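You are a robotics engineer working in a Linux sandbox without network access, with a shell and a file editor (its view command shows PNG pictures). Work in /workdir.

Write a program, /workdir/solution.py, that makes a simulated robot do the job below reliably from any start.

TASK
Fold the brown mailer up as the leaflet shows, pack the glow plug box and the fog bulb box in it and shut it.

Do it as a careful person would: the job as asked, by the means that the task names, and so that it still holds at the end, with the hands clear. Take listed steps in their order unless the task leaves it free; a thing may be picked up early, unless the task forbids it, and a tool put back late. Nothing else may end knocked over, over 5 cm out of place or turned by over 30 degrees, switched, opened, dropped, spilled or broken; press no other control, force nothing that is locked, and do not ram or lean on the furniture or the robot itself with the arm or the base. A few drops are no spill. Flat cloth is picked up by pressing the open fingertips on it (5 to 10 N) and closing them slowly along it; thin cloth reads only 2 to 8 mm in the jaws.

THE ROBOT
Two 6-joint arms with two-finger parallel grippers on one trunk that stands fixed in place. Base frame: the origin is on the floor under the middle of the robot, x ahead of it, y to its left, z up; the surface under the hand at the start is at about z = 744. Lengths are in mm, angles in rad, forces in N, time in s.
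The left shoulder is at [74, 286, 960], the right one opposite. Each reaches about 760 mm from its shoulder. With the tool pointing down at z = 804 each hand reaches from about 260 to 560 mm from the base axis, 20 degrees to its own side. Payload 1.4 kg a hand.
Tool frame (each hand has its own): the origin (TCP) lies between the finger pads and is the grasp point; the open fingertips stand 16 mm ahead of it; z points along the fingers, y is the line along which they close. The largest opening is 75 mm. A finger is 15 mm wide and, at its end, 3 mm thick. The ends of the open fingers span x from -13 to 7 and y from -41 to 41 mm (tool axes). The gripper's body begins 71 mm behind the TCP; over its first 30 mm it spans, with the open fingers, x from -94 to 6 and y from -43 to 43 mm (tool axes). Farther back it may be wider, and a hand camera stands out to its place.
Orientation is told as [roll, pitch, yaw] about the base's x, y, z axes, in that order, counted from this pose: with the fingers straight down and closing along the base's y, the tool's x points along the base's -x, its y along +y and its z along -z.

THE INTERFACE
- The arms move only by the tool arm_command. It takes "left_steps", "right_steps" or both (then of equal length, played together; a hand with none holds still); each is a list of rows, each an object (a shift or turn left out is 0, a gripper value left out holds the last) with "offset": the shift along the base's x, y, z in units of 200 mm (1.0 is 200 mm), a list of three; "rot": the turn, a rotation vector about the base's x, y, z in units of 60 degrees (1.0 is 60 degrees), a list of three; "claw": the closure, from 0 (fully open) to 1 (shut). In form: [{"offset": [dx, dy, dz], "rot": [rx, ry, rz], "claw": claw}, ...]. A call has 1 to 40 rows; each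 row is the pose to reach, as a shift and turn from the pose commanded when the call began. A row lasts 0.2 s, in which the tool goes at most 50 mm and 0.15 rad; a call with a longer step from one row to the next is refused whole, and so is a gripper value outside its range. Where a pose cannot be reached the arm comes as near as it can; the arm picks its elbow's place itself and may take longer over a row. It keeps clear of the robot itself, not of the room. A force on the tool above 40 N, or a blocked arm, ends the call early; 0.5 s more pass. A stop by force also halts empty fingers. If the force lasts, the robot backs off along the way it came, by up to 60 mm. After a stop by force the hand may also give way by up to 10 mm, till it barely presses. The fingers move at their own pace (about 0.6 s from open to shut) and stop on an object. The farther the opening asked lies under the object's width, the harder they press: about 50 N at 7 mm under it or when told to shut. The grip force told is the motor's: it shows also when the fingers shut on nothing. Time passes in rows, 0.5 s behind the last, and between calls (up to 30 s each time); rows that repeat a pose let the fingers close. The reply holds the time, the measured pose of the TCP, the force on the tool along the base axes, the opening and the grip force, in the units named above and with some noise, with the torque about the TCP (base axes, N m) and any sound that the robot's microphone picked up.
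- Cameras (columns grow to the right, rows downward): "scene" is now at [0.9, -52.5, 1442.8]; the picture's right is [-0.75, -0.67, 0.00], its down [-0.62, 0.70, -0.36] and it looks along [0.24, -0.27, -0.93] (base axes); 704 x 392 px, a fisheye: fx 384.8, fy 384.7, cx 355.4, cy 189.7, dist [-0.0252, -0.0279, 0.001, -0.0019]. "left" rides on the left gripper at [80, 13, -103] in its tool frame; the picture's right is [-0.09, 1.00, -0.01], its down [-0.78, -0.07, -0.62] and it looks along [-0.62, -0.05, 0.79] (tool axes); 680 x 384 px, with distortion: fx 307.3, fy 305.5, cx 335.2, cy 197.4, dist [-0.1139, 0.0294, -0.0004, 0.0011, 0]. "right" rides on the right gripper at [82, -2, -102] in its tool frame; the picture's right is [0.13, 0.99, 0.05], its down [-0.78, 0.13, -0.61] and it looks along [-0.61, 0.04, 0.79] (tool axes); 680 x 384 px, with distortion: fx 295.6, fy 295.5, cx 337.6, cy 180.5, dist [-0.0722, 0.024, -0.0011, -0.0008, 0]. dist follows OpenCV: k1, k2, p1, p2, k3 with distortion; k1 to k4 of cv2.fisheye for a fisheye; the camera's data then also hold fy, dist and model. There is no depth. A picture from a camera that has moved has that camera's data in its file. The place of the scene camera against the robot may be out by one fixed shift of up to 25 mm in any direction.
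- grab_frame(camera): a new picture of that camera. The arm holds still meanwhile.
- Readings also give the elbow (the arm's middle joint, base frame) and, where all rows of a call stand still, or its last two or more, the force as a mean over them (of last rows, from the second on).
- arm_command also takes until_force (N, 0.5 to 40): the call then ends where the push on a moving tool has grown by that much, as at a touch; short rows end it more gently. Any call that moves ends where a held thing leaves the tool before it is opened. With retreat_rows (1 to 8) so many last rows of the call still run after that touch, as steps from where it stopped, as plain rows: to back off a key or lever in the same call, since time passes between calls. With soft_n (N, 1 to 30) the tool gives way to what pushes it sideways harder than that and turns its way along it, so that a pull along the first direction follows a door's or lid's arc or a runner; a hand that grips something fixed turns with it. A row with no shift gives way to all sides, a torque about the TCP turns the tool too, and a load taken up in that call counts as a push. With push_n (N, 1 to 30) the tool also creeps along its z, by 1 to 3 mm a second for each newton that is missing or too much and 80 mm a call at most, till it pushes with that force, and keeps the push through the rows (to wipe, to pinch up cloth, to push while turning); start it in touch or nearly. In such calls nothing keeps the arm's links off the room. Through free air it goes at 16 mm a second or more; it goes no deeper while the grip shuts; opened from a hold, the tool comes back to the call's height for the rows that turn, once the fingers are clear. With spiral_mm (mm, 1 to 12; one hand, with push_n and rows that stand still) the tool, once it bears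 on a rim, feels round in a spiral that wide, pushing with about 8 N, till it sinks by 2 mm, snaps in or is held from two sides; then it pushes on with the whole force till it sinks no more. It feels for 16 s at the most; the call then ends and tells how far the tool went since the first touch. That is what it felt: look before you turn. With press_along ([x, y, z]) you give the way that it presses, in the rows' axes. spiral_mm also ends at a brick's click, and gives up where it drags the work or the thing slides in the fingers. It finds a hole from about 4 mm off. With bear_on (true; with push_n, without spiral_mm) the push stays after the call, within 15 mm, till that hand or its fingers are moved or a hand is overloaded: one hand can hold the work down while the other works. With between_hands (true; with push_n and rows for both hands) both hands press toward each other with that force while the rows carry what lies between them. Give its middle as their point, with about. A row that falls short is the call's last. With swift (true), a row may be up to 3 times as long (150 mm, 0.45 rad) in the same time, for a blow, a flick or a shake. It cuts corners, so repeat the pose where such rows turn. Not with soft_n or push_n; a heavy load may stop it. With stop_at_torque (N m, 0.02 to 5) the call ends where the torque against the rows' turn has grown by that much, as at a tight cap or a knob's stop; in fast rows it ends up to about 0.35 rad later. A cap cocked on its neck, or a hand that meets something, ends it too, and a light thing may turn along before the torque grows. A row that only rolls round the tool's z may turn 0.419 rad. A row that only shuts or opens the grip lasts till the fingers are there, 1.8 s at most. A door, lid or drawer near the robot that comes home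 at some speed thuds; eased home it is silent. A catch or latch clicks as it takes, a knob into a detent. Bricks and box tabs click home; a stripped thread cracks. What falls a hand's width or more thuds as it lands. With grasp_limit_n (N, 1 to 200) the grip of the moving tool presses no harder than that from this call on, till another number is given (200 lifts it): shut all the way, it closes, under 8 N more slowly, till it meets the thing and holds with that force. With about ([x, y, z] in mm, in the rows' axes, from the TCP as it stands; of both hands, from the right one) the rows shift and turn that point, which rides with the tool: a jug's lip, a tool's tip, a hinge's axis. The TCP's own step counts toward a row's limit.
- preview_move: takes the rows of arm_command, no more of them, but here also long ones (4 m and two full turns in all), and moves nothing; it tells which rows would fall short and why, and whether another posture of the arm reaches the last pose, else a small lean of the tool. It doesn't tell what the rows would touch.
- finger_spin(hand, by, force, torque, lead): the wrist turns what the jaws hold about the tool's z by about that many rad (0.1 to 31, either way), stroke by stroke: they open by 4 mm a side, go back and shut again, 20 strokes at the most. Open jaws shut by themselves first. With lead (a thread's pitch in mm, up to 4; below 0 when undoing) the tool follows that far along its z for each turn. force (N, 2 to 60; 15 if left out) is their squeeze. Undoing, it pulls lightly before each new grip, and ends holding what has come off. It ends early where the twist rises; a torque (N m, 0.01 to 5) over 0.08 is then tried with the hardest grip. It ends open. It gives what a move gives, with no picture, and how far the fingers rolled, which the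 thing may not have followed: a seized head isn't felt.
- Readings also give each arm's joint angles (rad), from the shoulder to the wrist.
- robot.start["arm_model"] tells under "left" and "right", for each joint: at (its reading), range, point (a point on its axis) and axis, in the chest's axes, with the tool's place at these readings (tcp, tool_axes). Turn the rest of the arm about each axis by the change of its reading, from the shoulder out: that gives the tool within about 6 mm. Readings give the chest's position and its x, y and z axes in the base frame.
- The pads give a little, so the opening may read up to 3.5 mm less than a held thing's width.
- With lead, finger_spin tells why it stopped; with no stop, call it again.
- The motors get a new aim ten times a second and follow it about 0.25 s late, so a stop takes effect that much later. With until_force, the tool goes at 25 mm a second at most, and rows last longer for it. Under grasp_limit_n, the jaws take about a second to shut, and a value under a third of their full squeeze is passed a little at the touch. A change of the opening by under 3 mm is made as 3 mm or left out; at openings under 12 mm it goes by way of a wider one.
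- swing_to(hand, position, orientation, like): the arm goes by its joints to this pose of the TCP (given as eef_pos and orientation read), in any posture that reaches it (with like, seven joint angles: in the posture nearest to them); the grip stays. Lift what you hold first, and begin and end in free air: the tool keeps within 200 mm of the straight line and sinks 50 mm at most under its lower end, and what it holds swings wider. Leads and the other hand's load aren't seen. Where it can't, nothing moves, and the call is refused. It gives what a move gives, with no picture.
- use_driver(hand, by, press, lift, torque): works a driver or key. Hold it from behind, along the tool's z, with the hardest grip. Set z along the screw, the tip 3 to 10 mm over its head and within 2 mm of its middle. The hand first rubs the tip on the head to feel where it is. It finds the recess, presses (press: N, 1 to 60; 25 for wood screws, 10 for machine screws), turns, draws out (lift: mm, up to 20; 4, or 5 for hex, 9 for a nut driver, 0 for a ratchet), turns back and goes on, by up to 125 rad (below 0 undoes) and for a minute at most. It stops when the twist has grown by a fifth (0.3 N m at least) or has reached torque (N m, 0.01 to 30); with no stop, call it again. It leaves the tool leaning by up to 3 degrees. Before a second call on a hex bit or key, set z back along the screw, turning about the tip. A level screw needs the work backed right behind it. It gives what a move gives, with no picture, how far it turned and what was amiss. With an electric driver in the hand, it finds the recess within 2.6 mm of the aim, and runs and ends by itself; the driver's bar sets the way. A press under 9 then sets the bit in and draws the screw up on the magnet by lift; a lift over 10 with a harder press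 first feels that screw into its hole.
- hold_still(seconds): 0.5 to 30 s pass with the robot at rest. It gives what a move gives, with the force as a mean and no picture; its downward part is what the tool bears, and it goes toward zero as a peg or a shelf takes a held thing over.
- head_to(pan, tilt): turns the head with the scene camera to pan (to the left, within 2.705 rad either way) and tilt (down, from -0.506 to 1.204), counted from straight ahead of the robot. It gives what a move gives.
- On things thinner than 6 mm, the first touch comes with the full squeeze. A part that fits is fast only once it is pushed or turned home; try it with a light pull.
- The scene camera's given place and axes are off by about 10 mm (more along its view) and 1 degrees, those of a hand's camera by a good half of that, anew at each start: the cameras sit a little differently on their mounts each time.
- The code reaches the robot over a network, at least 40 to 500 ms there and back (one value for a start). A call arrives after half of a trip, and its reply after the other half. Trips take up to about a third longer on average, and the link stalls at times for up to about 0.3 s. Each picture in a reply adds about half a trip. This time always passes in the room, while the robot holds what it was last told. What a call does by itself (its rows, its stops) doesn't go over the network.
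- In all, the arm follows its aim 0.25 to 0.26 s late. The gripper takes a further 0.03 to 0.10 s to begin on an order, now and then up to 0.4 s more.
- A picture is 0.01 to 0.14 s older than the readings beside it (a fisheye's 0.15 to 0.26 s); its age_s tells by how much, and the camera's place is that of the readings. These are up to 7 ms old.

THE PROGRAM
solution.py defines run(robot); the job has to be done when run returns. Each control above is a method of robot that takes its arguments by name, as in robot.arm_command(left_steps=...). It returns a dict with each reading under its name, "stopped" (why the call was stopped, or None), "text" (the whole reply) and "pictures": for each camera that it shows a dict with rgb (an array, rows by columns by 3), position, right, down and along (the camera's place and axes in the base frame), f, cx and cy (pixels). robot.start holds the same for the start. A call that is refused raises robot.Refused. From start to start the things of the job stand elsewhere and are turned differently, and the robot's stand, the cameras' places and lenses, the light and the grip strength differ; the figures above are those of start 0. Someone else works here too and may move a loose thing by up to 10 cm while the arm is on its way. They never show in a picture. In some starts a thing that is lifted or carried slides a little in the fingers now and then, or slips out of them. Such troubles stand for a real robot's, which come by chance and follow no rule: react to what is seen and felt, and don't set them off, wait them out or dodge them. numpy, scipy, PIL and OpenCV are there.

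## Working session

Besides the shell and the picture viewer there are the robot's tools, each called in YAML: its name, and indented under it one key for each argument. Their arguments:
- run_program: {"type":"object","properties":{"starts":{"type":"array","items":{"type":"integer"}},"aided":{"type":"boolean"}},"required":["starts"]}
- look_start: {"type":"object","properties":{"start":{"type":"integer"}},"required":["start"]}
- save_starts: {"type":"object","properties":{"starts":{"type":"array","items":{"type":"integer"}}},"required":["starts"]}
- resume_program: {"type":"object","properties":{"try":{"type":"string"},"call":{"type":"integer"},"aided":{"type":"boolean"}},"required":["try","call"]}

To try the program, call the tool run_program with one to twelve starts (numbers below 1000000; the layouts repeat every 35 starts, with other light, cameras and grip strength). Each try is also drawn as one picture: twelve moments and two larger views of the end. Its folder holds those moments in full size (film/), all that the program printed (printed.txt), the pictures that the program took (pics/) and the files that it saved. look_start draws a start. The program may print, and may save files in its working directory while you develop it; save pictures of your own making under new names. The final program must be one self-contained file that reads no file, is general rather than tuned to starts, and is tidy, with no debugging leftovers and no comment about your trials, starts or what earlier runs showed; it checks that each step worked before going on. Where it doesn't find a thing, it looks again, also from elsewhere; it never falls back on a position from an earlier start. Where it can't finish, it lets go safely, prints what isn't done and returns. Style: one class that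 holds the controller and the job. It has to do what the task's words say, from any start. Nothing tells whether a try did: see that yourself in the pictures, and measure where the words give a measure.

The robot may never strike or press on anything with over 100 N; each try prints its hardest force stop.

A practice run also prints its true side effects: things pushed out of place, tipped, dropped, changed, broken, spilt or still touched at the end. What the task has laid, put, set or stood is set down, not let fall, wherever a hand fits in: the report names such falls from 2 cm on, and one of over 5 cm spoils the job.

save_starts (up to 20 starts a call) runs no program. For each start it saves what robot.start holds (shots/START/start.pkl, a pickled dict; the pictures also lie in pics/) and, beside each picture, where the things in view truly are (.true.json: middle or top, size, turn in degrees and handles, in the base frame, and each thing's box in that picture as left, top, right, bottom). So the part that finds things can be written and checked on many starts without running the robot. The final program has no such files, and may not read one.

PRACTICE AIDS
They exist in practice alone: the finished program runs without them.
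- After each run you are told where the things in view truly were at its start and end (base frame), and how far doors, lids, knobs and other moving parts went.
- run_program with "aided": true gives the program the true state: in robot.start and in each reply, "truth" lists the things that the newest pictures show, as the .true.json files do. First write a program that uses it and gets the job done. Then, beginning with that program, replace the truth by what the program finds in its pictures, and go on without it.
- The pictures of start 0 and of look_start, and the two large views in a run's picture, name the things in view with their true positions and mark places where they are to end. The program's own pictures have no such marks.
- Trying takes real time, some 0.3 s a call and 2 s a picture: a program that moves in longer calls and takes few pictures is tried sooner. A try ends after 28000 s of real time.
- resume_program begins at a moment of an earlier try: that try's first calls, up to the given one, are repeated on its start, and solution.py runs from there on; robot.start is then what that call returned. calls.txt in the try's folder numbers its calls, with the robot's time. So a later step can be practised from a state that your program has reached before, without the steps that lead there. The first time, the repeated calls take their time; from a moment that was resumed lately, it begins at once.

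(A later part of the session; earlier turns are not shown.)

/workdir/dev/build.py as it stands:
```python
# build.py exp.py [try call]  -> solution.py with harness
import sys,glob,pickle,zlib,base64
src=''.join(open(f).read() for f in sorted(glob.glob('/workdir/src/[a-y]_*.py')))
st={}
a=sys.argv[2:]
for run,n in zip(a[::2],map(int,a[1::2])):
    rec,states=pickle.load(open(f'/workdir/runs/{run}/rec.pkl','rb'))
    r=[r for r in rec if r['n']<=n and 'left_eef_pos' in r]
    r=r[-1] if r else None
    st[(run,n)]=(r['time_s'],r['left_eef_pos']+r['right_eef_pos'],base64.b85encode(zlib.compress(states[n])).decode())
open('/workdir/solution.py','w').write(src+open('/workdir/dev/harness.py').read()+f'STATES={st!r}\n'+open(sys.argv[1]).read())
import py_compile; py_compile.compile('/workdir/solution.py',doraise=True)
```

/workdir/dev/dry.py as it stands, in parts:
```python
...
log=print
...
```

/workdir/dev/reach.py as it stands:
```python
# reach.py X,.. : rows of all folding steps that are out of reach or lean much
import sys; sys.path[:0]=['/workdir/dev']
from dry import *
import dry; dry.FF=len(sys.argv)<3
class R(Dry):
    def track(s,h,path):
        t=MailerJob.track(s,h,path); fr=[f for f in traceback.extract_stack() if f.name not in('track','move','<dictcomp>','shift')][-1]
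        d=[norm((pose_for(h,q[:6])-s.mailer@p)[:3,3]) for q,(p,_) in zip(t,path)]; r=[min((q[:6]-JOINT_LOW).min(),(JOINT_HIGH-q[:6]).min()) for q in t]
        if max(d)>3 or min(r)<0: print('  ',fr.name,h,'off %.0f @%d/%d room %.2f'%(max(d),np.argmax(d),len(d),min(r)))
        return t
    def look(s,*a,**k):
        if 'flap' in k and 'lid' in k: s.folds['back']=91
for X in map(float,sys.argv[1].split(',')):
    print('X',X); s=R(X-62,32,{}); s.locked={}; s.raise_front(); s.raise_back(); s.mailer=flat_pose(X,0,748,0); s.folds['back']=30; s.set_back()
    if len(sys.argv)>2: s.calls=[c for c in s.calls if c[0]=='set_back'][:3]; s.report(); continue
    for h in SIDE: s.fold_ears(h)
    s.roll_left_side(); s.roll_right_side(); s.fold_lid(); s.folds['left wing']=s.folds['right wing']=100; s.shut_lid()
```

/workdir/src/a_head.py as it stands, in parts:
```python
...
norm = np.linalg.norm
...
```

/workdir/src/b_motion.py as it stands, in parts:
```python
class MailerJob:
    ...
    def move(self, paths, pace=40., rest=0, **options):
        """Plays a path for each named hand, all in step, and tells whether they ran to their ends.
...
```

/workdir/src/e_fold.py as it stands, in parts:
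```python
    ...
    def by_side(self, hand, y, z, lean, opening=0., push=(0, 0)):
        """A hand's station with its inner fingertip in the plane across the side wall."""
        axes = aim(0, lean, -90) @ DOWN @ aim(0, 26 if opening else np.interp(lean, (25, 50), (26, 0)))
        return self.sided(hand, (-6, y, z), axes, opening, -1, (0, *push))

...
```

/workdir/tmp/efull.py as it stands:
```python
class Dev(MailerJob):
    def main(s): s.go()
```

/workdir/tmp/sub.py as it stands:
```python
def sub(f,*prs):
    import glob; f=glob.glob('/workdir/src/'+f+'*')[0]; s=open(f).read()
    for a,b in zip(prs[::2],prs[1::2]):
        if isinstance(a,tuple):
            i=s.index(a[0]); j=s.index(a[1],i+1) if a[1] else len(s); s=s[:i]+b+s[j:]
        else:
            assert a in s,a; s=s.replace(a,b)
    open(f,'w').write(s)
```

```bash
cd /workdir && python3 tmp/lg.py 099_start44 222 228 | cut -c1-130; grep -n "look\|^#" runs/099_start40/log.txt | head -22 | cut -d: -f2 | cut -c1-40 | tr '\n' ';'; echo; python3 tmp/lg.py 099_start40 118 127 | cut -c1-150
```

```text
222 l(-7 95 16) w8 r(3 -93 13) w2 M(-7 7 4|1/0) B=88 F=87 lbe=90 lfe=90 liw=108 low=90 lwt=72 rbe=91 rfe=91 row=36
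223 r(-7 -212 127) w28 M(-8 5 4|1/1) L=-14
224 l(-21 105 1)e(19 -31 8)F(-3 6 26) w16 M(2 -21 3|2/0) liw=90 lwt=91 row=30 !! heard: click, click
225 l(-7 95 16)e(8 -16 -4) w22 M(1 -15 3|2/0) !!  row 3 (left hand):  its limit at 40 N 
226 l(-21 105 1)e(19 -37 6)F(-3 4 23) w15 M(5 -26 3|3/0) liw=87 lwt=93
227 l(-7 95 16) w8 M(-5 9 4|1/0) liw=90 lwt=91
228 l(-7 83 98) w75 lwt=89
# 0 find the mailer @ 0;# 1 make room @ 29;31 look (390 -145|-91) u0.00;43 look (390 -145|-91) u0.00;56 look (390 -145|-91) u0.00;65 look (410 50|-92) u0.00;72 look (410 50|-92) u0.00;84 look (410 50|-92) u0.00;96 look (410 50|-92) u0.00;109 look (410 50|-92) u0.00;118 look (369 58|-56) u0.00;127 look (385 37|-9) u0.01 ERR(-4 -3|1);135 look (352 -1|17) u0.02 ERR(-1 -2|3);143 look (365 2|27) u0.00;151 look (366 2|29) u0.00;# 2 raise the front wall @ 153;154 look (366 2|29) u0.00;157 look (366 2|29) u0.00;178 look (366 2|28) u0.00 front;# 3 raise the back wall @ 178;179 look (366 2|28) u0.00;182 look (366 3|28) u0.00;
118 look (369 58|-56) u0.00
121 l(-21 179 31) r(79 -61 28) M(-1 3 1|0/0)
122 l(-167 3 2)e(16 32 -1)F(6 5 13) r(123 54 -3)e(1 -19 8)F(-0 0 12) M(24 2 1|44/0)
123 l(-166 -14 2)e(13 46 -4)F(11 12 28) r(117 57 -3)e(5 -18 7)F(-4 -5 7) M(25 5 1|45/0)
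124 l(-163 -28 2)e(12 66 -0)F(4 2 18) r(113 55 -3)e(10 -11 9) M(25 8 1|46/0)  !!  row 3 (left hand):  its limit at 44 N 
125 l(-151 38 51)e(-4 -6 -6) r(123 44 56)e(-1 -5 -6)
126 l(-101 385 215)e(-6 -2 -5) w75 r(-157 -413 215) w75 M(33 17 1|-14/0)
127 look (385 37|-9) u0.01 ERR(-4 -3|1)
```

View /workdir/runs/099_start40/film.png

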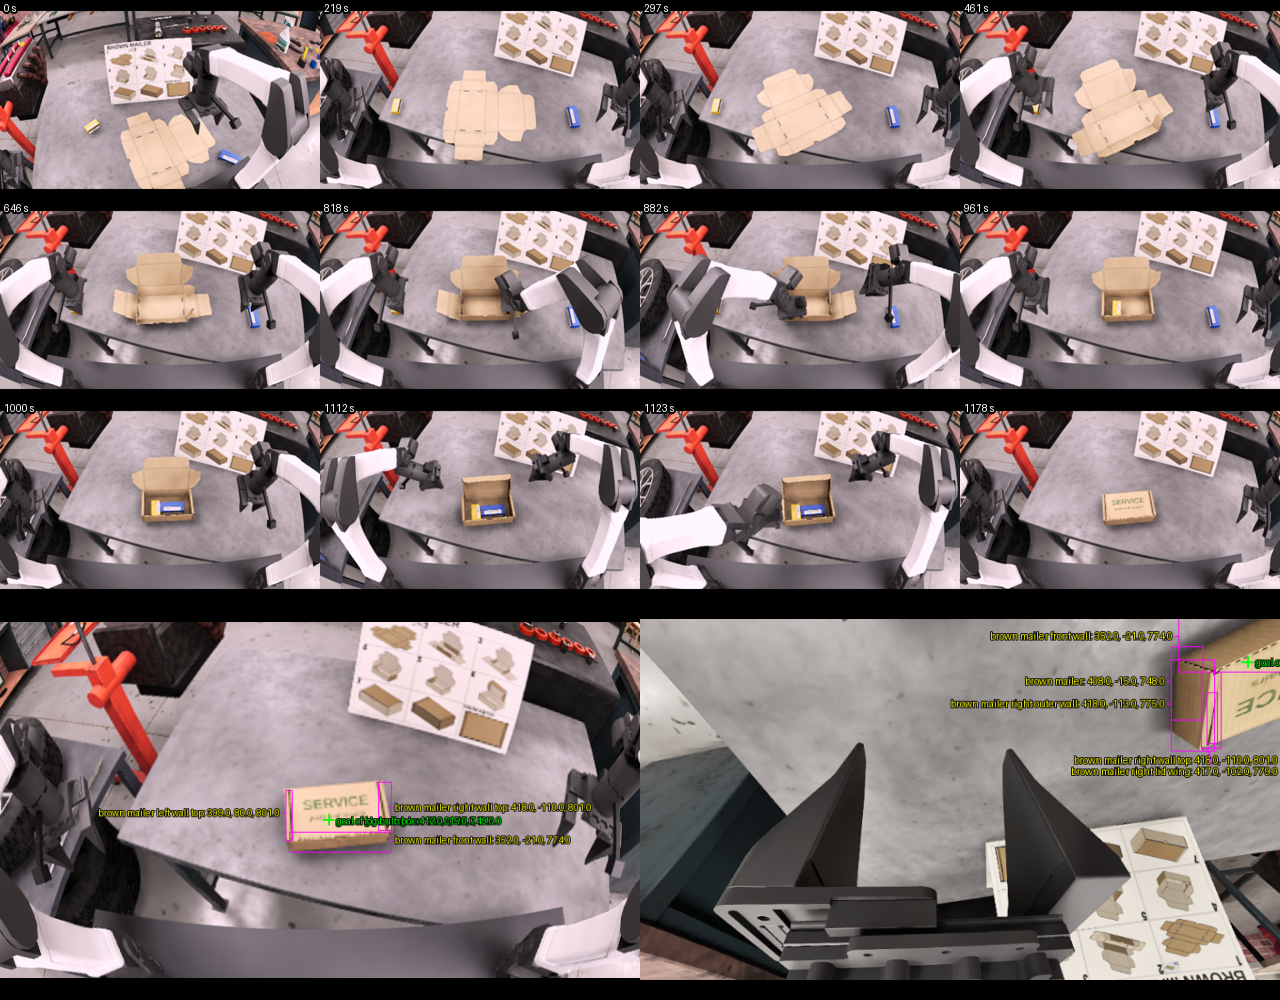

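```bash
cd /workdir/tmp && cat > ed.py <<'E'
from sub import sub
sub('d_',"""            done = (done and max(map(norm, lags.values())) > 5
""","""            wedged = any(norm(self.reading[hand + '_wrist_force']) > 20 for hand in ways)
            done = (done and not wedged and max(map(norm, lags.values())) > 5
""")
sub('e_',"""            self.move({hand: [self.by_side(hand, y, 13, -lean, opening)
                              for y, lean, opening in ((100, 16, 22), (92, 10, 26), (91, 0, 24), (95, 0, 0))]}, pace=12, rest=2)
""","""            self.move({hand: [self.by_side(hand, *stage)
                              for stage in ((100, 17, -16, 22), (92, 15, -10, 26), (91, 13, 0, 24), (95, 13, 0))]}, pace=12, rest=2)
""")
E
python3 ed.py; cd ..; python3 dev/build.py tmp/efull.py
cat > tmp/sum.sh <<'E'
# sum.sh RUN : setbacks, stops, unreachable poses, worst look per start
cd /workdir; for d in runs/$1_*; do echo "${d##*start}: $(grep -o ' u0\.[0-9]*' $d/log.txt | sort | tail -1) $(grep -c '^LEAN' $d/log.txt)lean $(tail -1 $d/log.txt) $(awk '/^[0-9]+ /{n=$1} /SETBACK|UNREACH|Traceback/{if($1 n!=p)printf "| %s %s ",n,substr($0,1,55); p=$1 n} /force on the tool passed|blocked|would meet/{printf "| %s stop ",n}' $d/log.txt | cut -c1-300)"; done
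E
```

```text
(no output)
```

run_program:
  starts: [65,210,211,212,213,214,216,218,239,242]
  aided: true

```text
start 65: the program ran to its end; ended at 926 s after 367 calls; force stops 2, the hardest at 54 N; side effects: none; picture: runs/100_start65/film.png
truly, at the start (base frame, mm): brown mailer middle [382.0, 126.0, 735.0], turned -125.0 degrees; glow plug box middle [318.0, 349.0, 748.0], turned 107.0 degrees; brown mailer inside top [385.0, 124.0, 737.0], turned -125.0 degrees; fog bulb box middle [450.0, -249.0, 747.0], turned 63.0 degrees; brown mailer left front ear middle [385.0, 271.0, 735.0], turned to -0.0 degrees (shut 90.0, open 0.0); brown mailer left outer wall middle [454.0, 228.0, 735.0], turned to -0.0 degrees (shut 90.0, open 0.0); brown mailer left wall top middle [472.0, 252.0, 735.0], turned to 0.0 degrees (shut 90.0, open 0.0); brown mailer left inner wall middle [489.0, 276.0, 735.0], turned to 0.0 degrees (shut 90.0, open 0.0); brown mailer front wall middle [314.0, 174.0, 735.0], turned to 0.0 degrees (shut 90.0, open 0.0); brown mailer left back ear middle [518.0, 176.0, 735.0], turned to 0.0 degrees (shut 90.0, open 0.0); brown mailer back wall middle [450.0, 78.0, 735.0], turned to -0.0 degrees (shut 90.0, open 0.0); brown mailer right front ear middle [246.0, 76.0, 735.0], turned to -0.0 degrees (shut 90.0, open 0.0); brown mailer left lid wing middle [578.0, 116.0, 735.0], turned to 0.0 degrees (shut 90.0, open 0.0); brown mailer right outer wall middle [309.0, 24.0, 735.0], turned to -0.0 degrees (shut 90.0, open 0.0); brown mailer lid middle [516.0, 31.0, 735.0], turned to -0.0 degrees (shut 90.0, open 0.0); brown mailer right wall top middle [292.0, 0.0, 735.0], turned to 0.0 degrees (shut 90.0, open 0.0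)
truly, at the end (base frame, mm): brown mailer left wall top middle [433.0, 95.0, 788.0], turned to 90.4 degrees (shut 90.0, open 0.0); brown mailer right wall top middle [439.0, -96.0, 788.0], turned to 89.3 degrees (shut 90.0, open 0.0); brown mailer left outer wall middle [433.0, 98.0, 762.0], turned to 89.5 degrees (shut 90.0, open 0.0); brown mailer right outer wall middle [439.0, -99.0, 762.0], turned to 89.5 degrees (shut 90.0, open 0.0); brown mailer left lid wing middle [433.0, 87.0, 767.0], turned to 88.8 degrees (shut 90.0, open 0.0); brown mailer right inner wall middle [439.0, -92.0, 762.0], turned to 89.9 degrees (shut 90.0, open 0.0); brown mailer right lid wing middle [438.0, -86.0, 767.0], turned to 95.1 degrees (shut 90.0, open 0.0)
truly, parts that move: brown mailer left front ear turns from 90 (shut) to 0 (open) degrees: -0 at the start, -0 to 172 on the way, 89.5 at the end; brown mailer left outer wall turns from 90 (shut) to 0 (open) degrees: -0 at the start, -0 to 90.5 on the way, 89.5 at the end; brown mailer left wall top turns from 90 (shut) to 0 (open) degrees: 0 at the start, 0 to 98.7 on the way, 90.4 at the end; brown mailer left inner wall turns from 90 (shut) to 0 (open) degrees: 0 at the start, 0 to 107.5 on the way, 88.8 at the end; brown mailer front wall turns from 90 (shut) to 0 (open) degrees: 0 at the start, 0 to 91.9 on the way, 89 at the end; brown mailer left back ear turns from 90 (shut) to 0 (open) degrees: 0 at the start, -1.3 to 172 on the way, 89.5 at the end; brown mailer back wall turns from 90 (shut) to 0 (open) degrees: -0 at the start, -0.5 to 92 on the way, 91.4 at the end; brown mailer right front ear turns from 90 (shut) to 0 (open) degrees: -0 at the start, -0 to 172 on the way, 89.5 at the end
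Setback: a box has slipped out of the jaws.

start 210: the program ran to its end; ended at 844 s after 336 calls; force stops 0; side effects: none; picture: runs/100_start210/film.png
truly, at the start (base frame, mm): brown mailer middle [440.0, -80.0, 746.0], turned -43.0 degrees; glow plug box middle [275.0, -486.0, 757.0], turned -98.0 degrees; brown mailer inside top [443.0, -77.0, 747.0], turned -43.0 degrees; fog bulb box middle [416.0, 191.0, 758.0], turned 78.0 degrees; brown mailer left inner wall middle [307.0, 46.0, 746.0], turned to 0.0 degrees (shut 90.0, open 0.0); brown mailer left wall top middle [328.0, 26.0, 746.0], turned to 0.0 degrees (shut 90.0, open 0.0); brown mailer left outer wall middle [350.0, 5.0, 746.0], turned to -0.0 degrees (shut 90.0, open 0.0); brown mailer left front ear middle [297.0, -58.0, 746.0], turned to -0.0 degrees (shut 90.0, open 0.0); brown mailer front wall middle [384.0, -141.0, 746.0], turned to 0.0 degrees (shut 90.0, open 0.0); brown mailer left back ear middle [410.0, 61.0, 746.0], turned to 0.0 degrees (shut 90.0, open 0.0); brown mailer right front ear middle [471.0, -222.0, 746.0], turned to -0.0 degrees (shut 90.0, open 0.0); brown mailer left lid wing middle [477.0, 113.0, 746.0], turned to 0.0 degrees (shut 90.0, open 0.0); brown mailer right outer wall middle [531.0, -166.0, 746.0], turned to -0.0 degrees (shut 90.0, open 0.0); brown mailer back wall middle [498.0, -20.0, 746.0], turned to -0.0 degrees (shut 90.0, open 0.0); brown mailer right wall top middle [553.0, -187.0, 746.0], turned to 0.0 degrees (shut 90.0, open 0.0); brown mailer right inner wall middle [574.0, -207.0, 746.0], turned to 0.0 degrees (shut 90.0, open 0.0)
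truly, at the end (base frame, mm): brown mailer middle [441.0, -3.0, 746.0], turned -90.0 degrees; brown mailer right front ear middle [409.0, -98.0, 771.0], turned to 89.5 degrees (shut 90.0, open 0.0); brown mailer right wall top middle [441.0, -98.0, 799.0], turned to 86.6 degrees (shut 90.0, open 0.0); brown mailer left wall top middle [440.0, 92.0, 799.0], turned to 86.2 degrees (shut 90.0, open 0.0); brown mailer right outer wall middle [441.0, -101.0, 772.0], turned to 89.5 degrees (shut 90.0, open 0.0); brown mailer left outer wall middle [440.0, 96.0, 772.0], turned to 89.5 degrees (shut 90.0, open 0.0); brown mailer right inner wall middle [441.0, -94.0, 773.0], turned to 92.6 degrees (shut 90.0, open 0.0); brown mailer right lid wing middle [441.0, -90.0, 777.0], turned to 88.8 degrees (shut 90.0, open 0.0); brown mailer left inner wall middle [440.0, 88.0, 773.0], turned to 93.0 degrees (shut 90.0, open 0.0); brown mailer left lid wing middle [440.0, 84.0, 777.0], turned to 88.9 degrees (shut 90.0, open 0.0)
truly, parts that move: brown mailer left inner wall turns from 90 (shut) to 0 (open) degrees: 0 at the start, 0 to 109.7 on the way, 93 at the end; brown mailer left wall top turns from 90 (shut) to 0 (open) degrees: 0 at the start, 0 to 98.8 on the way, 86.2 at the end; brown mailer left outer wall turns from 90 (shut) to 0 (open) degrees: -0 at the start, -0 to 90.5 on the way, 89.5 at the end; brown mailer left front ear turns from 90 (shut) to 0 (open) degrees: -0 at the start, -0 to 172 on the way, 89.5 at the end; brown mailer front wall turns from 90 (shut) to 0 (open) degrees: 0 at the start, 0 to 92.2 on the way, 89.1 at the end; brown mailer left back ear turns from 90 (shut) to 0 (open) degrees: 0 at the start, -1.3 to 172 on the way, 89.5 at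 the end; brown mailer right front ear turns from 90 (shut) to 0 (open) degrees: -0 at the start, -0 to 172 on the way, 89.5 at the end; brown mailer left lid wing turns from 90 (shut) to 0 (open) degrees: 0 at the start, -0.2 to 172 on the way, 88.9 at the end

start 211: the program ran to its end; ended at 999 s after 374 calls; force stops 0; side effects: none; picture: runs/100_start211/film.png
truly, at the start (base frame, mm): brown mailer middle [331.0, -201.0, 740.0], turned 152.0 degrees; glow plug box middle [272.0, -552.0, 752.0], turned -102.0 degrees; brown mailer inside top [329.0, -204.0, 742.0], turned 152.0 degrees; fog bulb box middle [442.0, 83.0, 753.0], turned 148.0 degrees; brown mailer lid middle [253.0, -346.0, 740.0], turned to -0.0 degrees (shut 90.0, open 0.0); brown mailer back wall middle [292.0, -274.0, 740.0], turned to -0.0 degrees (shut 90.0, open 0.0); brown mailer tuck flap middle [216.0, -414.0, 740.0], turned to -0.0 degrees (shut 90.0, open 0.0); brown mailer right lid wing middle [159.0, -297.0, 740.0], turned to 0.0 degrees (shut 90.0, open 0.0); brown mailer left lid wing middle [346.0, -397.0, 740.0], turned to 0.0 degrees (shut 90.0, open 0.0); brown mailer right back ear middle [187.0, -216.0, 740.0], turned to 0.0 degrees (shut 90.0, open 0.0); brown mailer left back ear middle [398.0, -329.0, 740.0], turned to 0.0 degrees (shut 90.0, open 0.0); brown mailer right outer wall middle [221.0, -142.0, 740.0], turned to -0.0 degrees (shut 90.0, open 0.0); brown mailer left outer wall middle [441.0, -260.0, 740.0], turned to -0.0 degrees (shut 90.0, open 0.0); brown mailer right wall top middle [195.0, -128.0, 740.0], turned to -0.0 degrees (shut 90.0, open 0.0); brown mailer left wall top middle [468.0, -274.0, 740.0], turned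 to 0.0 degrees (shut 90.0, open 0.0); brown mailer front wall middle [370.0, -128.0, 740.0], turned to 0.0 degrees (shut 90.0, open 0.0)
truly, at the end (base frame, mm): brown mailer right wall top middle [408.0, -102.0, 793.0], turned to 94.9 degrees (shut 90.0, open 0.0); brown mailer left wall top middle [406.0, 88.0, 793.0], turned to 84.1 degrees (shut 90.0, open 0.0); brown mailer right outer wall middle [408.0, -106.0, 767.0], turned to 89.5 degrees (shut 90.0, open 0.0); brown mailer left outer wall middle [406.0, 91.0, 767.0], turned to 89.5 degrees (shut 90.0, open 0.0); brown mailer right inner wall middle [408.0, -99.0, 766.0], turned to 85.5 degrees (shut 90.0, open 0.0); brown mailer right lid wing middle [408.0, -95.0, 772.0], turned to 87.5 degrees (shut 90.0, open 0.0); brown mailer left inner wall middle [406.0, 84.0, 768.0], turned to 95.1 degrees (shut 90.0, open 0.0); brown mailer left lid wing middle [406.0, 80.0, 772.0], turned to 88.8 degrees (shut 90.0, open 0.0)
truly, parts that move: brown mailer lid turns from 90 (shut) to 0 (open) degrees: -0 at the start, -15 to 91 on the way, 91 at the end; brown mailer back wall turns from 90 (shut) to 0 (open) degrees: -0 at the start, -0.5 to 137.5 on the way, 91.4 at the end; brown mailer tuck flap turns from 90 (shut) to 0 (open) degrees: -0 at the start, -1.5 to 136.6 on the way, 88.6 at the end; brown mailer right lid wing turns from 90 (shut) to 0 (open) degrees: 0 at the start, -0.7 to 172 on the way, 87.5 at the end; brown mailer left lid wing turns from 90 (shut) to 0 (open) degrees: 0 at the start, -1.1 to 172 on the way, 88.8 at the end; brown mailer right back ear turns from 90 (shut) to 0 (open) degrees: 0 at the start, -3.3 to 172 on the way, 89.5 at the end; brown mailer left back ear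 turns from 90 (shut) to 0 (open) degrees: 0 at the start, -1.3 to 172 on the way, 89.5 at the end; brown mailer right outer wall turns from 90 (shut) to 0 (open) degrees: -0 at the start, -1.2 to 90.5 on the way, 89.5 at the end

start 212: the program ran to its end; ended at 913 s after 354 calls; force stops 1, the hardest at 40 N; side effects: none; picture: runs/100_start212/film.png
truly, at the start (base frame, mm): brown mailer middle [477.0, 58.0, 750.0], turned -82.0 degrees; glow plug box middle [550.0, -215.0, 761.0], turned -134.0 degrees; brown mailer inside top [481.0, 59.0, 751.0], turned -82.0 degrees; fog bulb box middle [429.0, 381.0, 761.0], turned -113.0 degrees; brown mailer left front ear middle [379.0, 165.0, 750.0], turned to -0.0 degrees (shut 90.0, open 0.0); brown mailer left wall top middle [455.0, 211.0, 750.0], turned to 0.0 degrees (shut 90.0, open 0.0); brown mailer left inner wall middle [450.0, 240.0, 750.0], turned to 0.0 degrees (shut 90.0, open 0.0); brown mailer left outer wall middle [459.0, 182.0, 750.0], turned to -0.0 degrees (shut 90.0, open 0.0); brown mailer front wall middle [395.0, 46.0, 750.0], turned to 0.0 degrees (shut 90.0, open 0.0); brown mailer left back ear middle [541.0, 188.0, 750.0], turned to 0.0 degrees (shut 90.0, open 0.0); brown mailer back wall middle [559.0, 70.0, 750.0], turned to -0.0 degrees (shut 90.0, open 0.0); brown mailer right front ear middle [413.0, -72.0, 750.0], turned to -0.0 degrees (shut 90.0, open 0.0); brown mailer left lid wing middle [626.0, 187.0, 750.0], turned to 0.0 degrees (shut 90.0, open 0.0); brown mailer right outer wall middle [494.0, -66.0, 750.0], turned to -0.0 degrees (shut 90.0, open 0.0); brown mailer lid middle [639.0, 81.0, 750.0], turned to -0.0 degrees (shut 90.0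, open 0.0); brown mailer right wall top middle [498.0, -95.0, 750.0], turned to 0.0 degrees (shut 90.0, open 0.0)
truly, at the end (base frame, mm): brown mailer middle [422.0, 5.0, 750.0], turned -93.0 degrees; brown mailer left wall top middle [427.0, 100.0, 803.0], turned to 80.2 degrees (shut 90.0, open 0.0); brown mailer right wall top middle [416.0, -90.0, 803.0], turned to 88.9 degrees (shut 90.0, open 0.0); brown mailer left outer wall middle [427.0, 103.0, 776.0], turned to 89.6 degrees (shut 90.0, open 0.0); brown mailer left inner wall middle [427.0, 96.0, 778.0], turned to 98.9 degrees (shut 90.0, open 0.0); brown mailer left lid wing middle [426.0, 92.0, 781.0], turned to 88.9 degrees (shut 90.0, open 0.0); brown mailer right outer wall middle [416.0, -93.0, 776.0], turned to 89.5 degrees (shut 90.0, open 0.0); brown mailer right inner wall middle [416.0, -86.0, 777.0], turned to 90.3 degrees (shut 90.0, open 0.0); brown mailer right lid wing middle [417.0, -82.0, 781.0], turned to 88.8 degrees (shut 90.0, open 0.0)
truly, parts that move: brown mailer left front ear turns from 90 (shut) to 0 (open) degrees: -0 at the start, -0 to 172 on the way, 89.5 at the end; brown mailer left wall top turns from 90 (shut) to 0 (open) degrees: 0 at the start, 0 to 83.7 on the way, 80.2 at the end; brown mailer left inner wall turns from 90 (shut) to 0 (open) degrees: 0 at the start, 0 to 111.7 on the way, 98.9 at the end; brown mailer left outer wall turns from 90 (shut) to 0 (open) degrees: -0 at the start, -0.1 to 90.6 on the way, 89.6 at the end; brown mailer front wall turns from 90 (shut) to 0 (open) degrees: 0 at the start, -0.1 to 91.8 on the way, 89.1 at the end; brown mailer left back ear turns from 90 (shut) to 0 (open) degrees: 0 at the start, -2.9 to 172 on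 the way, 89.5 at the end; brown mailer back wall turns from 90 (shut) to 0 (open) degrees: -0 at the start, -0.6 to 91.5 on the way, 91.3 at the end; brown mailer right front ear turns from 90 (shut) to 0 (open) degrees: -0 at the start, -0 to 172 on the way, 89.5 at the end

start 213: the program ran to its end; ended at 954 s after 357 calls; force stops 0; side effects: none; picture: runs/100_start213/film.png
truly, at the start (base frame, mm): brown mailer middle [441.0, -128.0, 742.0], turned -98.0 degrees; glow plug box middle [361.0, 242.0, 752.0], turned 27.0 degrees; brown mailer inside top [445.0, -128.0, 743.0], turned -98.0 degrees; fog bulb box middle [452.0, -389.0, 755.0], turned -133.0 degrees; brown mailer right front ear middle [344.0, -235.0, 742.0], turned to -0.0 degrees (shut 90.0, open 0.0); brown mailer right inner wall middle [416.0, -310.0, 742.0], turned to 0.0 degrees (shut 90.0, open 0.0); brown mailer right wall top middle [420.0, -281.0, 742.0], turned to 0.0 degrees (shut 90.0, open 0.0); brown mailer right outer wall middle [424.0, -252.0, 742.0], turned to -0.0 degrees (shut 90.0, open 0.0); brown mailer left front ear middle [376.0, 2.0, 742.0], turned to -0.0 degrees (shut 90.0, open 0.0); brown mailer right back ear middle [506.0, -257.0, 742.0], turned to 0.0 degrees (shut 90.0, open 0.0); brown mailer front wall middle [359.0, -117.0, 742.0], turned to 0.0 degrees (shut 90.0, open 0.0); brown mailer left outer wall middle [458.0, -4.0, 742.0], turned to -0.0 degrees (shut 90.0, open 0.0); brown mailer left wall top middle [462.0, 26.0, 742.0], turned to 0.0 degrees (shut 90.0, open 0.0); brown mailer left inner wall middle [466.0, 55.0, 742.0], turned to 0.0 degrees (shut 90.0, open 0.0); brown mailer back wall middle [524.0,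 -139.0, 742.0], turned to -0.0 degrees (shut 90.0, open 0.0); brown mailer right lid wing middle [591.0, -256.0, 742.0], turned to 0.0 degrees (shut 90.0, open 0.0)
truly, at the end (base frame, mm): brown mailer middle [414.0, -5.0, 742.0], turned -90.0 degrees; brown mailer left wall top middle [414.0, 90.0, 795.0], turned to 90.4 degrees (shut 90.0, open 0.0); brown mailer right wall top middle [415.0, -100.0, 795.0], turned to 93.7 degrees (shut 90.0, open 0.0); brown mailer left outer wall middle [414.0, 93.0, 769.0], turned to 89.5 degrees (shut 90.0, open 0.0); brown mailer right outer wall middle [415.0, -104.0, 769.0], turned to 89.5 degrees (shut 90.0, open 0.0); brown mailer left lid wing middle [414.0, 82.0, 773.0], turned to 88.8 degrees (shut 90.0, open 0.0); brown mailer right inner wall middle [415.0, -96.0, 768.0], turned to 85.5 degrees (shut 90.0, open 0.0); brown mailer right lid wing middle [414.0, -92.0, 773.0], turned to 88.8 degrees (shut 90.0, open 0.0)
truly, parts that move: brown mailer right front ear turns from 90 (shut) to 0 (open) degrees: -0 at the start, -0 to 172 on the way, 89.5 at the end; brown mailer right inner wall turns from 90 (shut) to 0 (open) degrees: 0 at the start, 0 to 110.9 on the way, 85.5 at the end; brown mailer right wall top turns from 90 (shut) to 0 (open) degrees: 0 at the start, -0.1 to 98.7 on the way, 93.7 at the end; brown mailer right outer wall turns from 90 (shut) to 0 (open) degrees: -0 at the start, -0.1 to 90.5 on the way, 89.5 at the end; brown mailer left front ear turns from 90 (shut) to 0 (open) degrees: -0 at the start, -0 to 172 on the way, 89.5 at the end; brown mailer right back ear turns from 90 (shut) to 0 (open) degrees: 0 at the start, -3.7 to 172 on the way, 89.5 at the end; brown mailer front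 wall turns from 90 (shut) to 0 (open) degrees: 0 at the start, 0 to 91.4 on the way, 89.1 at the end; brown mailer left outer wall turns from 90 (shut) to 0 (open) degrees: -0 at the start, -0 to 90.5 on the way, 89.5 at the end

start 214: the program ran to its end; ended at 935 s after 367 calls; force stops 1, the hardest at 40 N; side effects: none; picture: runs/100_start214/film.png
truly, at the start (base frame, mm): brown mailer middle [480.0, -11.0, 735.0], turned -140.0 degrees; glow plug box middle [597.0, 233.0, 747.0], turned -138.0 degrees; brown mailer inside top [482.0, -14.0, 736.0], turned -140.0 degrees; fog bulb box middle [406.0, -289.0, 747.0], turned -134.0 degrees; brown mailer right inner wall middle [339.0, -130.0, 735.0], turned to 0.0 degrees (shut 90.0, open 0.0); brown mailer right wall top middle [361.0, -111.0, 735.0], turned to 0.0 degrees (shut 90.0, open 0.0); brown mailer right back ear middle [441.0, -150.0, 735.0], turned to 0.0 degrees (shut 90.0, open 0.0); brown mailer right outer wall middle [384.0, -91.0, 735.0], turned to -0.0 degrees (shut 90.0, open 0.0); brown mailer right lid wing middle [506.0, -206.0, 735.0], turned to 0.0 degrees (shut 90.0, open 0.0); brown mailer right front ear middle [335.0, -26.0, 735.0], turned to -0.0 degrees (shut 90.0, open 0.0); brown mailer back wall middle [533.0, -74.0, 735.0], turned to -0.0 degrees (shut 90.0, open 0.0); brown mailer lid middle [586.0, -136.0, 735.0], turned to -0.0 degrees (shut 90.0, open 0.0); brown mailer front wall middle [426.0, 53.0, 735.0], turned to 0.0 degrees (shut 90.0, open 0.0); brown mailer tuck flap middle [636.0, -195.0, 735.0], turned to -0.0 degrees (shut 90.0, open 0.0); brown mailer left back ear middle [624.0, 4.0, 735.0], turned to 0.0 degrees (shut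 90.0, open 0.0); brown mailer left lid wing middle [668.0, -68.0, 735.0], turned to 0.0 degrees (shut 90.0, open 0.0)
truly, at the end (base frame, mm): brown mailer right wall top middle [439.0, -108.0, 788.0], turned to 90.6 degrees (shut 90.0, open 0.0); brown mailer right outer wall middle [439.0, -111.0, 762.0], turned to 89.5 degrees (shut 90.0, open 0.0); brown mailer left wall top middle [433.0, 82.0, 788.0], turned to 88.3 degrees (shut 90.0, open 0.0); brown mailer right inner wall middle [439.0, -104.0, 762.0], turned to 88.7 degrees (shut 90.0, open 0.0); brown mailer right lid wing middle [439.0, -98.0, 767.0], turned to 95.3 degrees (shut 90.0, open 0.0); brown mailer left outer wall middle [433.0, 86.0, 762.0], turned to 89.5 degrees (shut 90.0, open 0.0); brown mailer left lid wing middle [433.0, 75.0, 766.0], turned to 88.8 degrees (shut 90.0, open 0.0)
truly, parts that move: brown mailer right inner wall turns from 90 (shut) to 0 (open) degrees: 0 at the start, 0 to 105.2 on the way, 88.7 at the end; brown mailer right wall top turns from 90 (shut) to 0 (open) degrees: 0 at the start, -0.1 to 98.3 on the way, 90.6 at the end; brown mailer right back ear turns from 90 (shut) to 0 (open) degrees: 0 at the start, -3.4 to 172 on the way, 89.5 at the end; brown mailer right outer wall turns from 90 (shut) to 0 (open) degrees: -0 at the start, -0.1 to 90.5 on the way, 89.5 at the end; brown mailer right lid wing turns from 90 (shut) to 0 (open) degrees: 0 at the start, -1.6 to 172 on the way, 95.3 at the end; brown mailer right front ear turns from 90 (shut) to 0 (open) degrees: -0 at the start, -0 to 172 on the way, 89.5 at the end; brown mailer back wall turns from 90 (shut) to 0 (open) degrees: -0 at the start, -0.5 to 91.5 on the way, 91.3 at the end;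 brown mailer lid turns from 90 (shut) to 0 (open) degrees: -0 at the start, -13.6 to 91.1 on the way, 91.1 at the end
Setback: a box has slipped out of the jaws.

start 216: the program ran to its end; ended at 813 s after 348 calls; force stops 0; side effects: none; picture: runs/100_start216/film.png
truly, at the start (base frame, mm): brown mailer middle [442.0, 80.0, 747.0], turned -27.0 degrees; glow plug box middle [469.0, -201.0, 758.0], turned 140.0 degrees; brown mailer inside top [444.0, 83.0, 749.0], turned -27.0 degrees; fog bulb box middle [303.0, 317.0, 759.0], turned 77.0 degrees; brown mailer left wall top middle [304.0, 149.0, 747.0], turned to 0.0 degrees (shut 90.0, open 0.0); brown mailer left inner wall middle [278.0, 162.0, 747.0], turned to 0.0 degrees (shut 90.0, open 0.0); brown mailer left outer wall middle [330.0, 136.0, 747.0], turned to -0.0 degrees (shut 90.0, open 0.0); brown mailer left front ear middle [298.0, 60.0, 747.0], turned to -0.0 degrees (shut 90.0, open 0.0); brown mailer left back ear middle [372.0, 206.0, 747.0], turned to 0.0 degrees (shut 90.0, open 0.0); brown mailer front wall middle [405.0, 6.0, 747.0], turned to 0.0 degrees (shut 90.0, open 0.0); brown mailer left lid wing middle [422.0, 275.0, 747.0], turned to 0.0 degrees (shut 90.0, open 0.0); brown mailer back wall middle [479.0, 154.0, 747.0], turned to -0.0 degrees (shut 90.0, open 0.0); brown mailer lid middle [516.0, 227.0, 747.0], turned to -0.0 degrees (shut 90.0, open 0.0); brown mailer right outer wall middle [554.0, 23.0, 747.0], turned to -0.0 degrees (shut 90.0, open 0.0); brown mailer right front ear middle [512.0, -47.0, 747.0], turned to -0.0 degrees (shut 90.0, open 0.0); brown mailer right back ear middle [586.0, 99.0, 747.0], turned to 0.0 degrees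 (shut 90.0, open 0.0)
truly, at the end (base frame, mm): brown mailer left wall top middle [424.0, 99.0, 801.0], turned to 85.3 degrees (shut 90.0, open 0.0); brown mailer right wall top middle [426.0, -91.0, 801.0], turned to 87.2 degrees (shut 90.0, open 0.0); brown mailer left outer wall middle [424.0, 103.0, 774.0], turned to 89.5 degrees (shut 90.0, open 0.0); brown mailer right outer wall middle [426.0, -94.0, 774.0], turned to 89.5 degrees (shut 90.0, open 0.0); brown mailer left inner wall middle [424.0, 96.0, 775.0], turned to 93.9 degrees (shut 90.0, open 0.0); brown mailer left lid wing middle [424.0, 92.0, 779.0], turned to 88.8 degrees (shut 90.0, open 0.0); brown mailer right inner wall middle [426.0, -87.0, 775.0], turned to 92.0 degrees (shut 90.0, open 0.0); brown mailer right lid wing middle [426.0, -81.0, 779.0], turned to 95.0 degrees (shut 90.0, open 0.0)
truly, parts that move: brown mailer left wall top turns from 90 (shut) to 0 (open) degrees: 0 at the start, 0 to 98.2 on the way, 85.3 at the end; brown mailer left inner wall turns from 90 (shut) to 0 (open) degrees: 0 at the start, 0 to 107.7 on the way, 93.9 at the end; brown mailer left outer wall turns from 90 (shut) to 0 (open) degrees: -0 at the start, -0 to 90.5 on the way, 89.5 at the end; brown mailer left front ear turns from 90 (shut) to 0 (open) degrees: -0 at the start, -0 to 172 on the way, 89.5 at the end; brown mailer left back ear turns from 90 (shut) to 0 (open) degrees: 0 at the start, -1.3 to 172 on the way, 89.5 at the end; brown mailer front wall turns from 90 (shut) to 0 (open) degrees: 0 at the start, 0 to 91.4 on the way, 89.2 at the end; brown mailer left lid wing turns from 90 (shut) to 0 (open) degrees: 0 at the start, -0.1 to 172 on the way, 88.8 at the end; brown mailer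 back wall turns from 90 (shut) to 0 (open) degrees: -0 at the start, -0.6 to 91.5 on the way, 91.2 at the end

start 218: the program ran to its end; ended at 812 s after 342 calls; force stops 0; side effects: none; picture: runs/100_start218/film.png
truly, at the start (base frame, mm): brown mailer middle [452.0, -93.0, 745.0], turned -38.0 degrees; glow plug box middle [510.0, 354.0, 756.0], turned -24.0 degrees; brown mailer inside top [454.0, -89.0, 747.0], turned -38.0 degrees; fog bulb box middle [373.0, -400.0, 757.0], turned 175.0 degrees; brown mailer front wall middle [400.0, -157.0, 745.0], turned to 0.0 degrees (shut 90.0, open 0.0); brown mailer left front ear middle [307.0, -82.0, 745.0], turned to -0.0 degrees (shut 90.0, open 0.0); brown mailer right front ear middle [495.0, -231.0, 745.0], turned to -0.0 degrees (shut 90.0, open 0.0); brown mailer left outer wall middle [354.0, -15.0, 745.0], turned to -0.0 degrees (shut 90.0, open 0.0); brown mailer left wall top middle [330.0, 4.0, 745.0], turned to 0.0 degrees (shut 90.0, open 0.0); brown mailer right outer wall middle [550.0, -170.0, 745.0], turned to -0.0 degrees (shut 90.0, open 0.0); brown mailer left inner wall middle [307.0, 22.0, 745.0], turned to 0.0 degrees (shut 90.0, open 0.0); brown mailer right wall top middle [573.0, -189.0, 745.0], turned to 0.0 degrees (shut 90.0, open 0.0); brown mailer back wall middle [503.0, -27.0, 745.0], turned to -0.0 degrees (shut 90.0, open 0.0); brown mailer left back ear middle [409.0, 46.0, 745.0], turned to 0.0 degrees (shut 90.0, open 0.0); brown mailer right inner wall middle [596.0, -207.0, 745.0], turned to 0.0 degrees (shut 90.0, open 0.0); brown mailer right back ear middle [596.0, -103.0, 745.0], turned to 0.0 degrees (shut 90.0, open 0.0)
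truly, at the end (base frame, mm): brown mailer middle [437.0, -7.0, 745.0], turned -90.0 degrees; brown mailer right front ear middle [405.0, -103.0, 771.0], turned to 89.5 degrees (shut 90.0, open 0.0); brown mailer right wall top middle [437.0, -103.0, 798.0], turned to 90.3 degrees (shut 90.0, open 0.0); brown mailer right outer wall middle [437.0, -106.0, 772.0], turned to 89.5 degrees (shut 90.0, open 0.0); brown mailer left wall top middle [436.0, 88.0, 798.0], turned to 87.1 degrees (shut 90.0, open 0.0); brown mailer right inner wall middle [437.0, -99.0, 772.0], turned to 89.0 degrees (shut 90.0, open 0.0); brown mailer right lid wing middle [437.0, -93.0, 777.0], turned to 93.6 degrees (shut 90.0, open 0.0); brown mailer left outer wall middle [436.0, 91.0, 772.0], turned to 89.5 degrees (shut 90.0, open 0.0); brown mailer left lid wing middle [436.0, 80.0, 777.0], turned to 88.8 degrees (shut 90.0, open 0.0)
truly, parts that move: brown mailer front wall turns from 90 (shut) to 0 (open) degrees: 0 at the start, 0 to 92 on the way, 89.1 at the end; brown mailer left front ear turns from 90 (shut) to 0 (open) degrees: -0 at the start, -0 to 172 on the way, 89.5 at the end; brown mailer right front ear turns from 90 (shut) to 0 (open) degrees: -0 at the start, -0 to 172 on the way, 89.5 at the end; brown mailer left outer wall turns from 90 (shut) to 0 (open) degrees: -0 at the start, -0 to 90.6 on the way, 89.5 at the end; brown mailer left wall top turns from 90 (shut) to 0 (open) degrees: 0 at the start, 0 to 98.7 on the way, 87.1 at the end; brown mailer right outer wall turns from 90 (shut) to 0 (open) degrees: -0 at the start, -0.1 to 90.5 on the way, 89.5 at the end; brown mailer left inner wall turns from 90 (shut) to 0 (open) degrees: 0 at the start,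 0 to 109.3 on the way, 92.1 at the end; brown mailer right wall top turns from 90 (shut) to 0 (open) degrees: 0 at the start, -0.1 to 98.4 on the way, 90.3 at the end

start 239: the program ran to its end; ended at 921 s after 380 calls; force stops 0; side effects: none; picture: runs/100_start239/film.png
truly, at the start (base frame, mm): brown mailer middle [410.0, -109.0, 742.0], turned 18.0 degrees; glow plug box middle [415.0, 352.0, 754.0], turned -29.0 degrees; brown mailer inside top [408.0, -105.0, 744.0], turned 18.0 degrees; fog bulb box middle [326.0, -336.0, 755.0], turned -94.0 degrees; brown mailer tuck flap middle [335.0, 121.0, 742.0], turned to -0.0 degrees (shut 90.0, open 0.0); brown mailer left front ear middle [321.0, -224.0, 742.0], turned to -0.0 degrees (shut 90.0, open 0.0); brown mailer lid middle [359.0, 47.0, 742.0], turned to -0.0 degrees (shut 90.0, open 0.0); brown mailer left outer wall middle [291.0, -147.0, 742.0], turned to -0.0 degrees (shut 90.0, open 0.0); brown mailer front wall middle [435.0, -188.0, 742.0], turned to 0.0 degrees (shut 90.0, open 0.0); brown mailer left lid wing middle [258.0, 16.0, 742.0], turned to 0.0 degrees (shut 90.0, open 0.0); brown mailer left wall top middle [262.0, -157.0, 742.0], turned to 0.0 degrees (shut 90.0, open 0.0); brown mailer left inner wall middle [234.0, -166.0, 742.0], turned to 0.0 degrees (shut 90.0, open 0.0); brown mailer back wall middle [384.0, -30.0, 742.0], turned to -0.0 degrees (shut 90.0, open 0.0); brown mailer right lid wing middle [460.0, 81.0, 742.0], turned to 0.0 degrees (shut 90.0, open 0.0); brown mailer left back ear middle [271.0, -68.0, 742.0], turned to 0.0 degrees (shut 90.0, open 0.0); brown mailer right back ear middle [499.0, 5.0, 742.0], turned to 0.0 degrees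 (shut 90.0, open 0.0)
truly, at the end (base frame, mm): brown mailer middle [437.0, -4.0, 742.0], turned -88.0 degrees; brown mailer right front ear middle [408.0, -100.0, 768.0], turned to 89.5 degrees (shut 90.0, open 0.0); brown mailer right wall top middle [440.0, -99.0, 795.0], turned to 86.1 degrees (shut 90.0, open 0.0); brown mailer right outer wall middle [440.0, -103.0, 769.0], turned to 89.5 degrees (shut 90.0, open 0.0); brown mailer left wall top middle [434.0, 91.0, 795.0], turned to 85.8 degrees (shut 90.0, open 0.0); brown mailer right inner wall middle [440.0, -96.0, 770.0], turned to 93.1 degrees (shut 90.0, open 0.0); brown mailer right lid wing middle [439.0, -90.0, 774.0], turned to 94.9 degrees (shut 90.0, open 0.0); brown mailer left outer wall middle [434.0, 94.0, 769.0], turned to 89.5 degrees (shut 90.0, open 0.0); brown mailer left inner wall middle [434.0, 87.0, 770.0], turned to 93.4 degrees (shut 90.0, open 0.0); brown mailer left lid wing middle [434.0, 83.0, 774.0], turned to 88.8 degrees (shut 90.0, open 0.0)
truly, parts that move: brown mailer tuck flap turns from 90 (shut) to 0 (open) degrees: -0 at the start, -1.5 to 124.8 on the way, 88.5 at the end; brown mailer left front ear turns from 90 (shut) to 0 (open) degrees: -0 at the start, -0 to 172 on the way, 89.5 at the end; brown mailer lid turns from 90 (shut) to 0 (open) degrees: -0 at the start, -15 to 91 on the way, 91 at the end; brown mailer left outer wall turns from 90 (shut) to 0 (open) degrees: -0 at the start, -0 to 90.5 on the way, 89.5 at the end; brown mailer front wall turns from 90 (shut) to 0 (open) degrees: 0 at the start, 0 to 91.5 on the way, 89 at the end; brown mailer left lid wing turns from 90 (shut) to 0 (open) degrees: 0 at the start, 0 to 172 on the way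, 88.8 at the end; brown mailer left wall top turns from 90 (shut) to 0 (open) degrees: 0 at the start, 0 to 98.5 on the way, 85.8 at the end; brown mailer left inner wall turns from 90 (shut) to 0 (open) degrees: 0 at the start, 0 to 109.3 on the way, 93.4 at the end

start 242: the program ran to its end; ended at 897 s after 380 calls; force stops 0; side effects: none; picture: runs/100_start242/film.png
truly, at the start (base frame, mm): brown mailer middle [285.0, 114.0, 748.0], turned -76.0 degrees; glow plug box middle [276.0, 411.0, 759.0], turned -169.0 degrees; brown mailer inside top [289.0, 115.0, 749.0], turned -76.0 degrees; fog bulb box middle [336.0, -245.0, 761.0], turned -42.0 degrees; brown mailer right front ear middle [235.0, -22.0, 748.0], turned to -0.0 degrees (shut 90.0, open 0.0); brown mailer right wall top middle [322.0, -37.0, 748.0], turned to 0.0 degrees (shut 90.0, open 0.0); brown mailer right outer wall middle [315.0, -8.0, 748.0], turned to -0.0 degrees (shut 90.0, open 0.0); brown mailer right inner wall middle [329.0, -65.0, 748.0], turned to 0.0 degrees (shut 90.0, open 0.0); brown mailer right back ear middle [393.0, 17.0, 748.0], turned to 0.0 degrees (shut 90.0, open 0.0); brown mailer left wall top middle [249.0, 264.0, 748.0], turned to 0.0 degrees (shut 90.0, open 0.0); brown mailer left inner wall middle [242.0, 292.0, 748.0], turned to 0.0 degrees (shut 90.0, open 0.0); brown mailer left outer wall middle [256.0, 235.0, 748.0], turned to -0.0 degrees (shut 90.0, open 0.0); brown mailer left back ear middle [336.0, 249.0, 748.0], turned to 0.0 degrees (shut 90.0, open 0.0); brown mailer front wall middle [205.0, 94.0, 748.0], turned to 0.0 degrees (shut 90.0, open 0.0); brown mailer left front ear middle [178.0, 210.0, 748.0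], turned to -0.0 degrees (shut 90.0, open 0.0); brown mailer left lid wing middle [421.0, 256.0, 748.0], turned to 0.0 degrees (shut 90.0, open 0.0)
truly, at the end (base frame, mm): brown mailer middle [436.0, -8.0, 748.0], turned -90.0 degrees; brown mailer right wall top middle [437.0, -103.0, 801.0], turned to 85.5 degrees (shut 90.0, open 0.0); brown mailer left wall top middle [436.0, 88.0, 801.0], turned to 85.1 degrees (shut 90.0, open 0.0); brown mailer right outer wall middle [437.0, -106.0, 775.0], turned to 89.5 degrees (shut 90.0, open 0.0); brown mailer right inner wall middle [437.0, -99.0, 775.0], turned to 93.7 degrees (shut 90.0, open 0.0); brown mailer right lid wing middle [437.0, -93.0, 779.0], turned to 94.8 degrees (shut 90.0, open 0.0); brown mailer left outer wall middle [436.0, 91.0, 775.0], turned to 89.5 degrees (shut 90.0, open 0.0); brown mailer left inner wall middle [436.0, 84.0, 775.0], turned to 94.1 degrees (shut 90.0, open 0.0); brown mailer left lid wing middle [436.0, 80.0, 779.0], turned to 88.8 degrees (shut 90.0, open 0.0)
truly, parts that move: brown mailer right front ear turns from 90 (shut) to 0 (open) degrees: -0 at the start, -0 to 172 on the way, 89.5 at the end; brown mailer right wall top turns from 90 (shut) to 0 (open) degrees: 0 at the start, -0.1 to 99.2 on the way, 85.5 at the end; brown mailer right outer wall turns from 90 (shut) to 0 (open) degrees: -0 at the start, -0.1 to 90.5 on the way, 89.5 at the end; brown mailer right inner wall turns from 90 (shut) to 0 (open) degrees: 0 at the start, 0 to 110.4 on the way, 93.7 at the end; brown mailer right back ear turns from 90 (shut) to 0 (open) degrees: 0 at the start, -3.7 to 172 on the way, 89.5 at the end; brown mailer left wall top turns from 90 (shut) to 0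 (open) degrees: 0 at the start, 0 to 98.3 on the way, 85.1 at the end; brown mailer left inner wall turns from 90 (shut) to 0 (open) degrees: 0 at the start, 0 to 109.3 on the way, 94.1 at the end; brown mailer left outer wall turns from 90 (shut) to 0 (open) degrees: -0 at the start, -0 to 90.5 on the way, 89.5 at the end
Setback: the front wall does not stay up.
```

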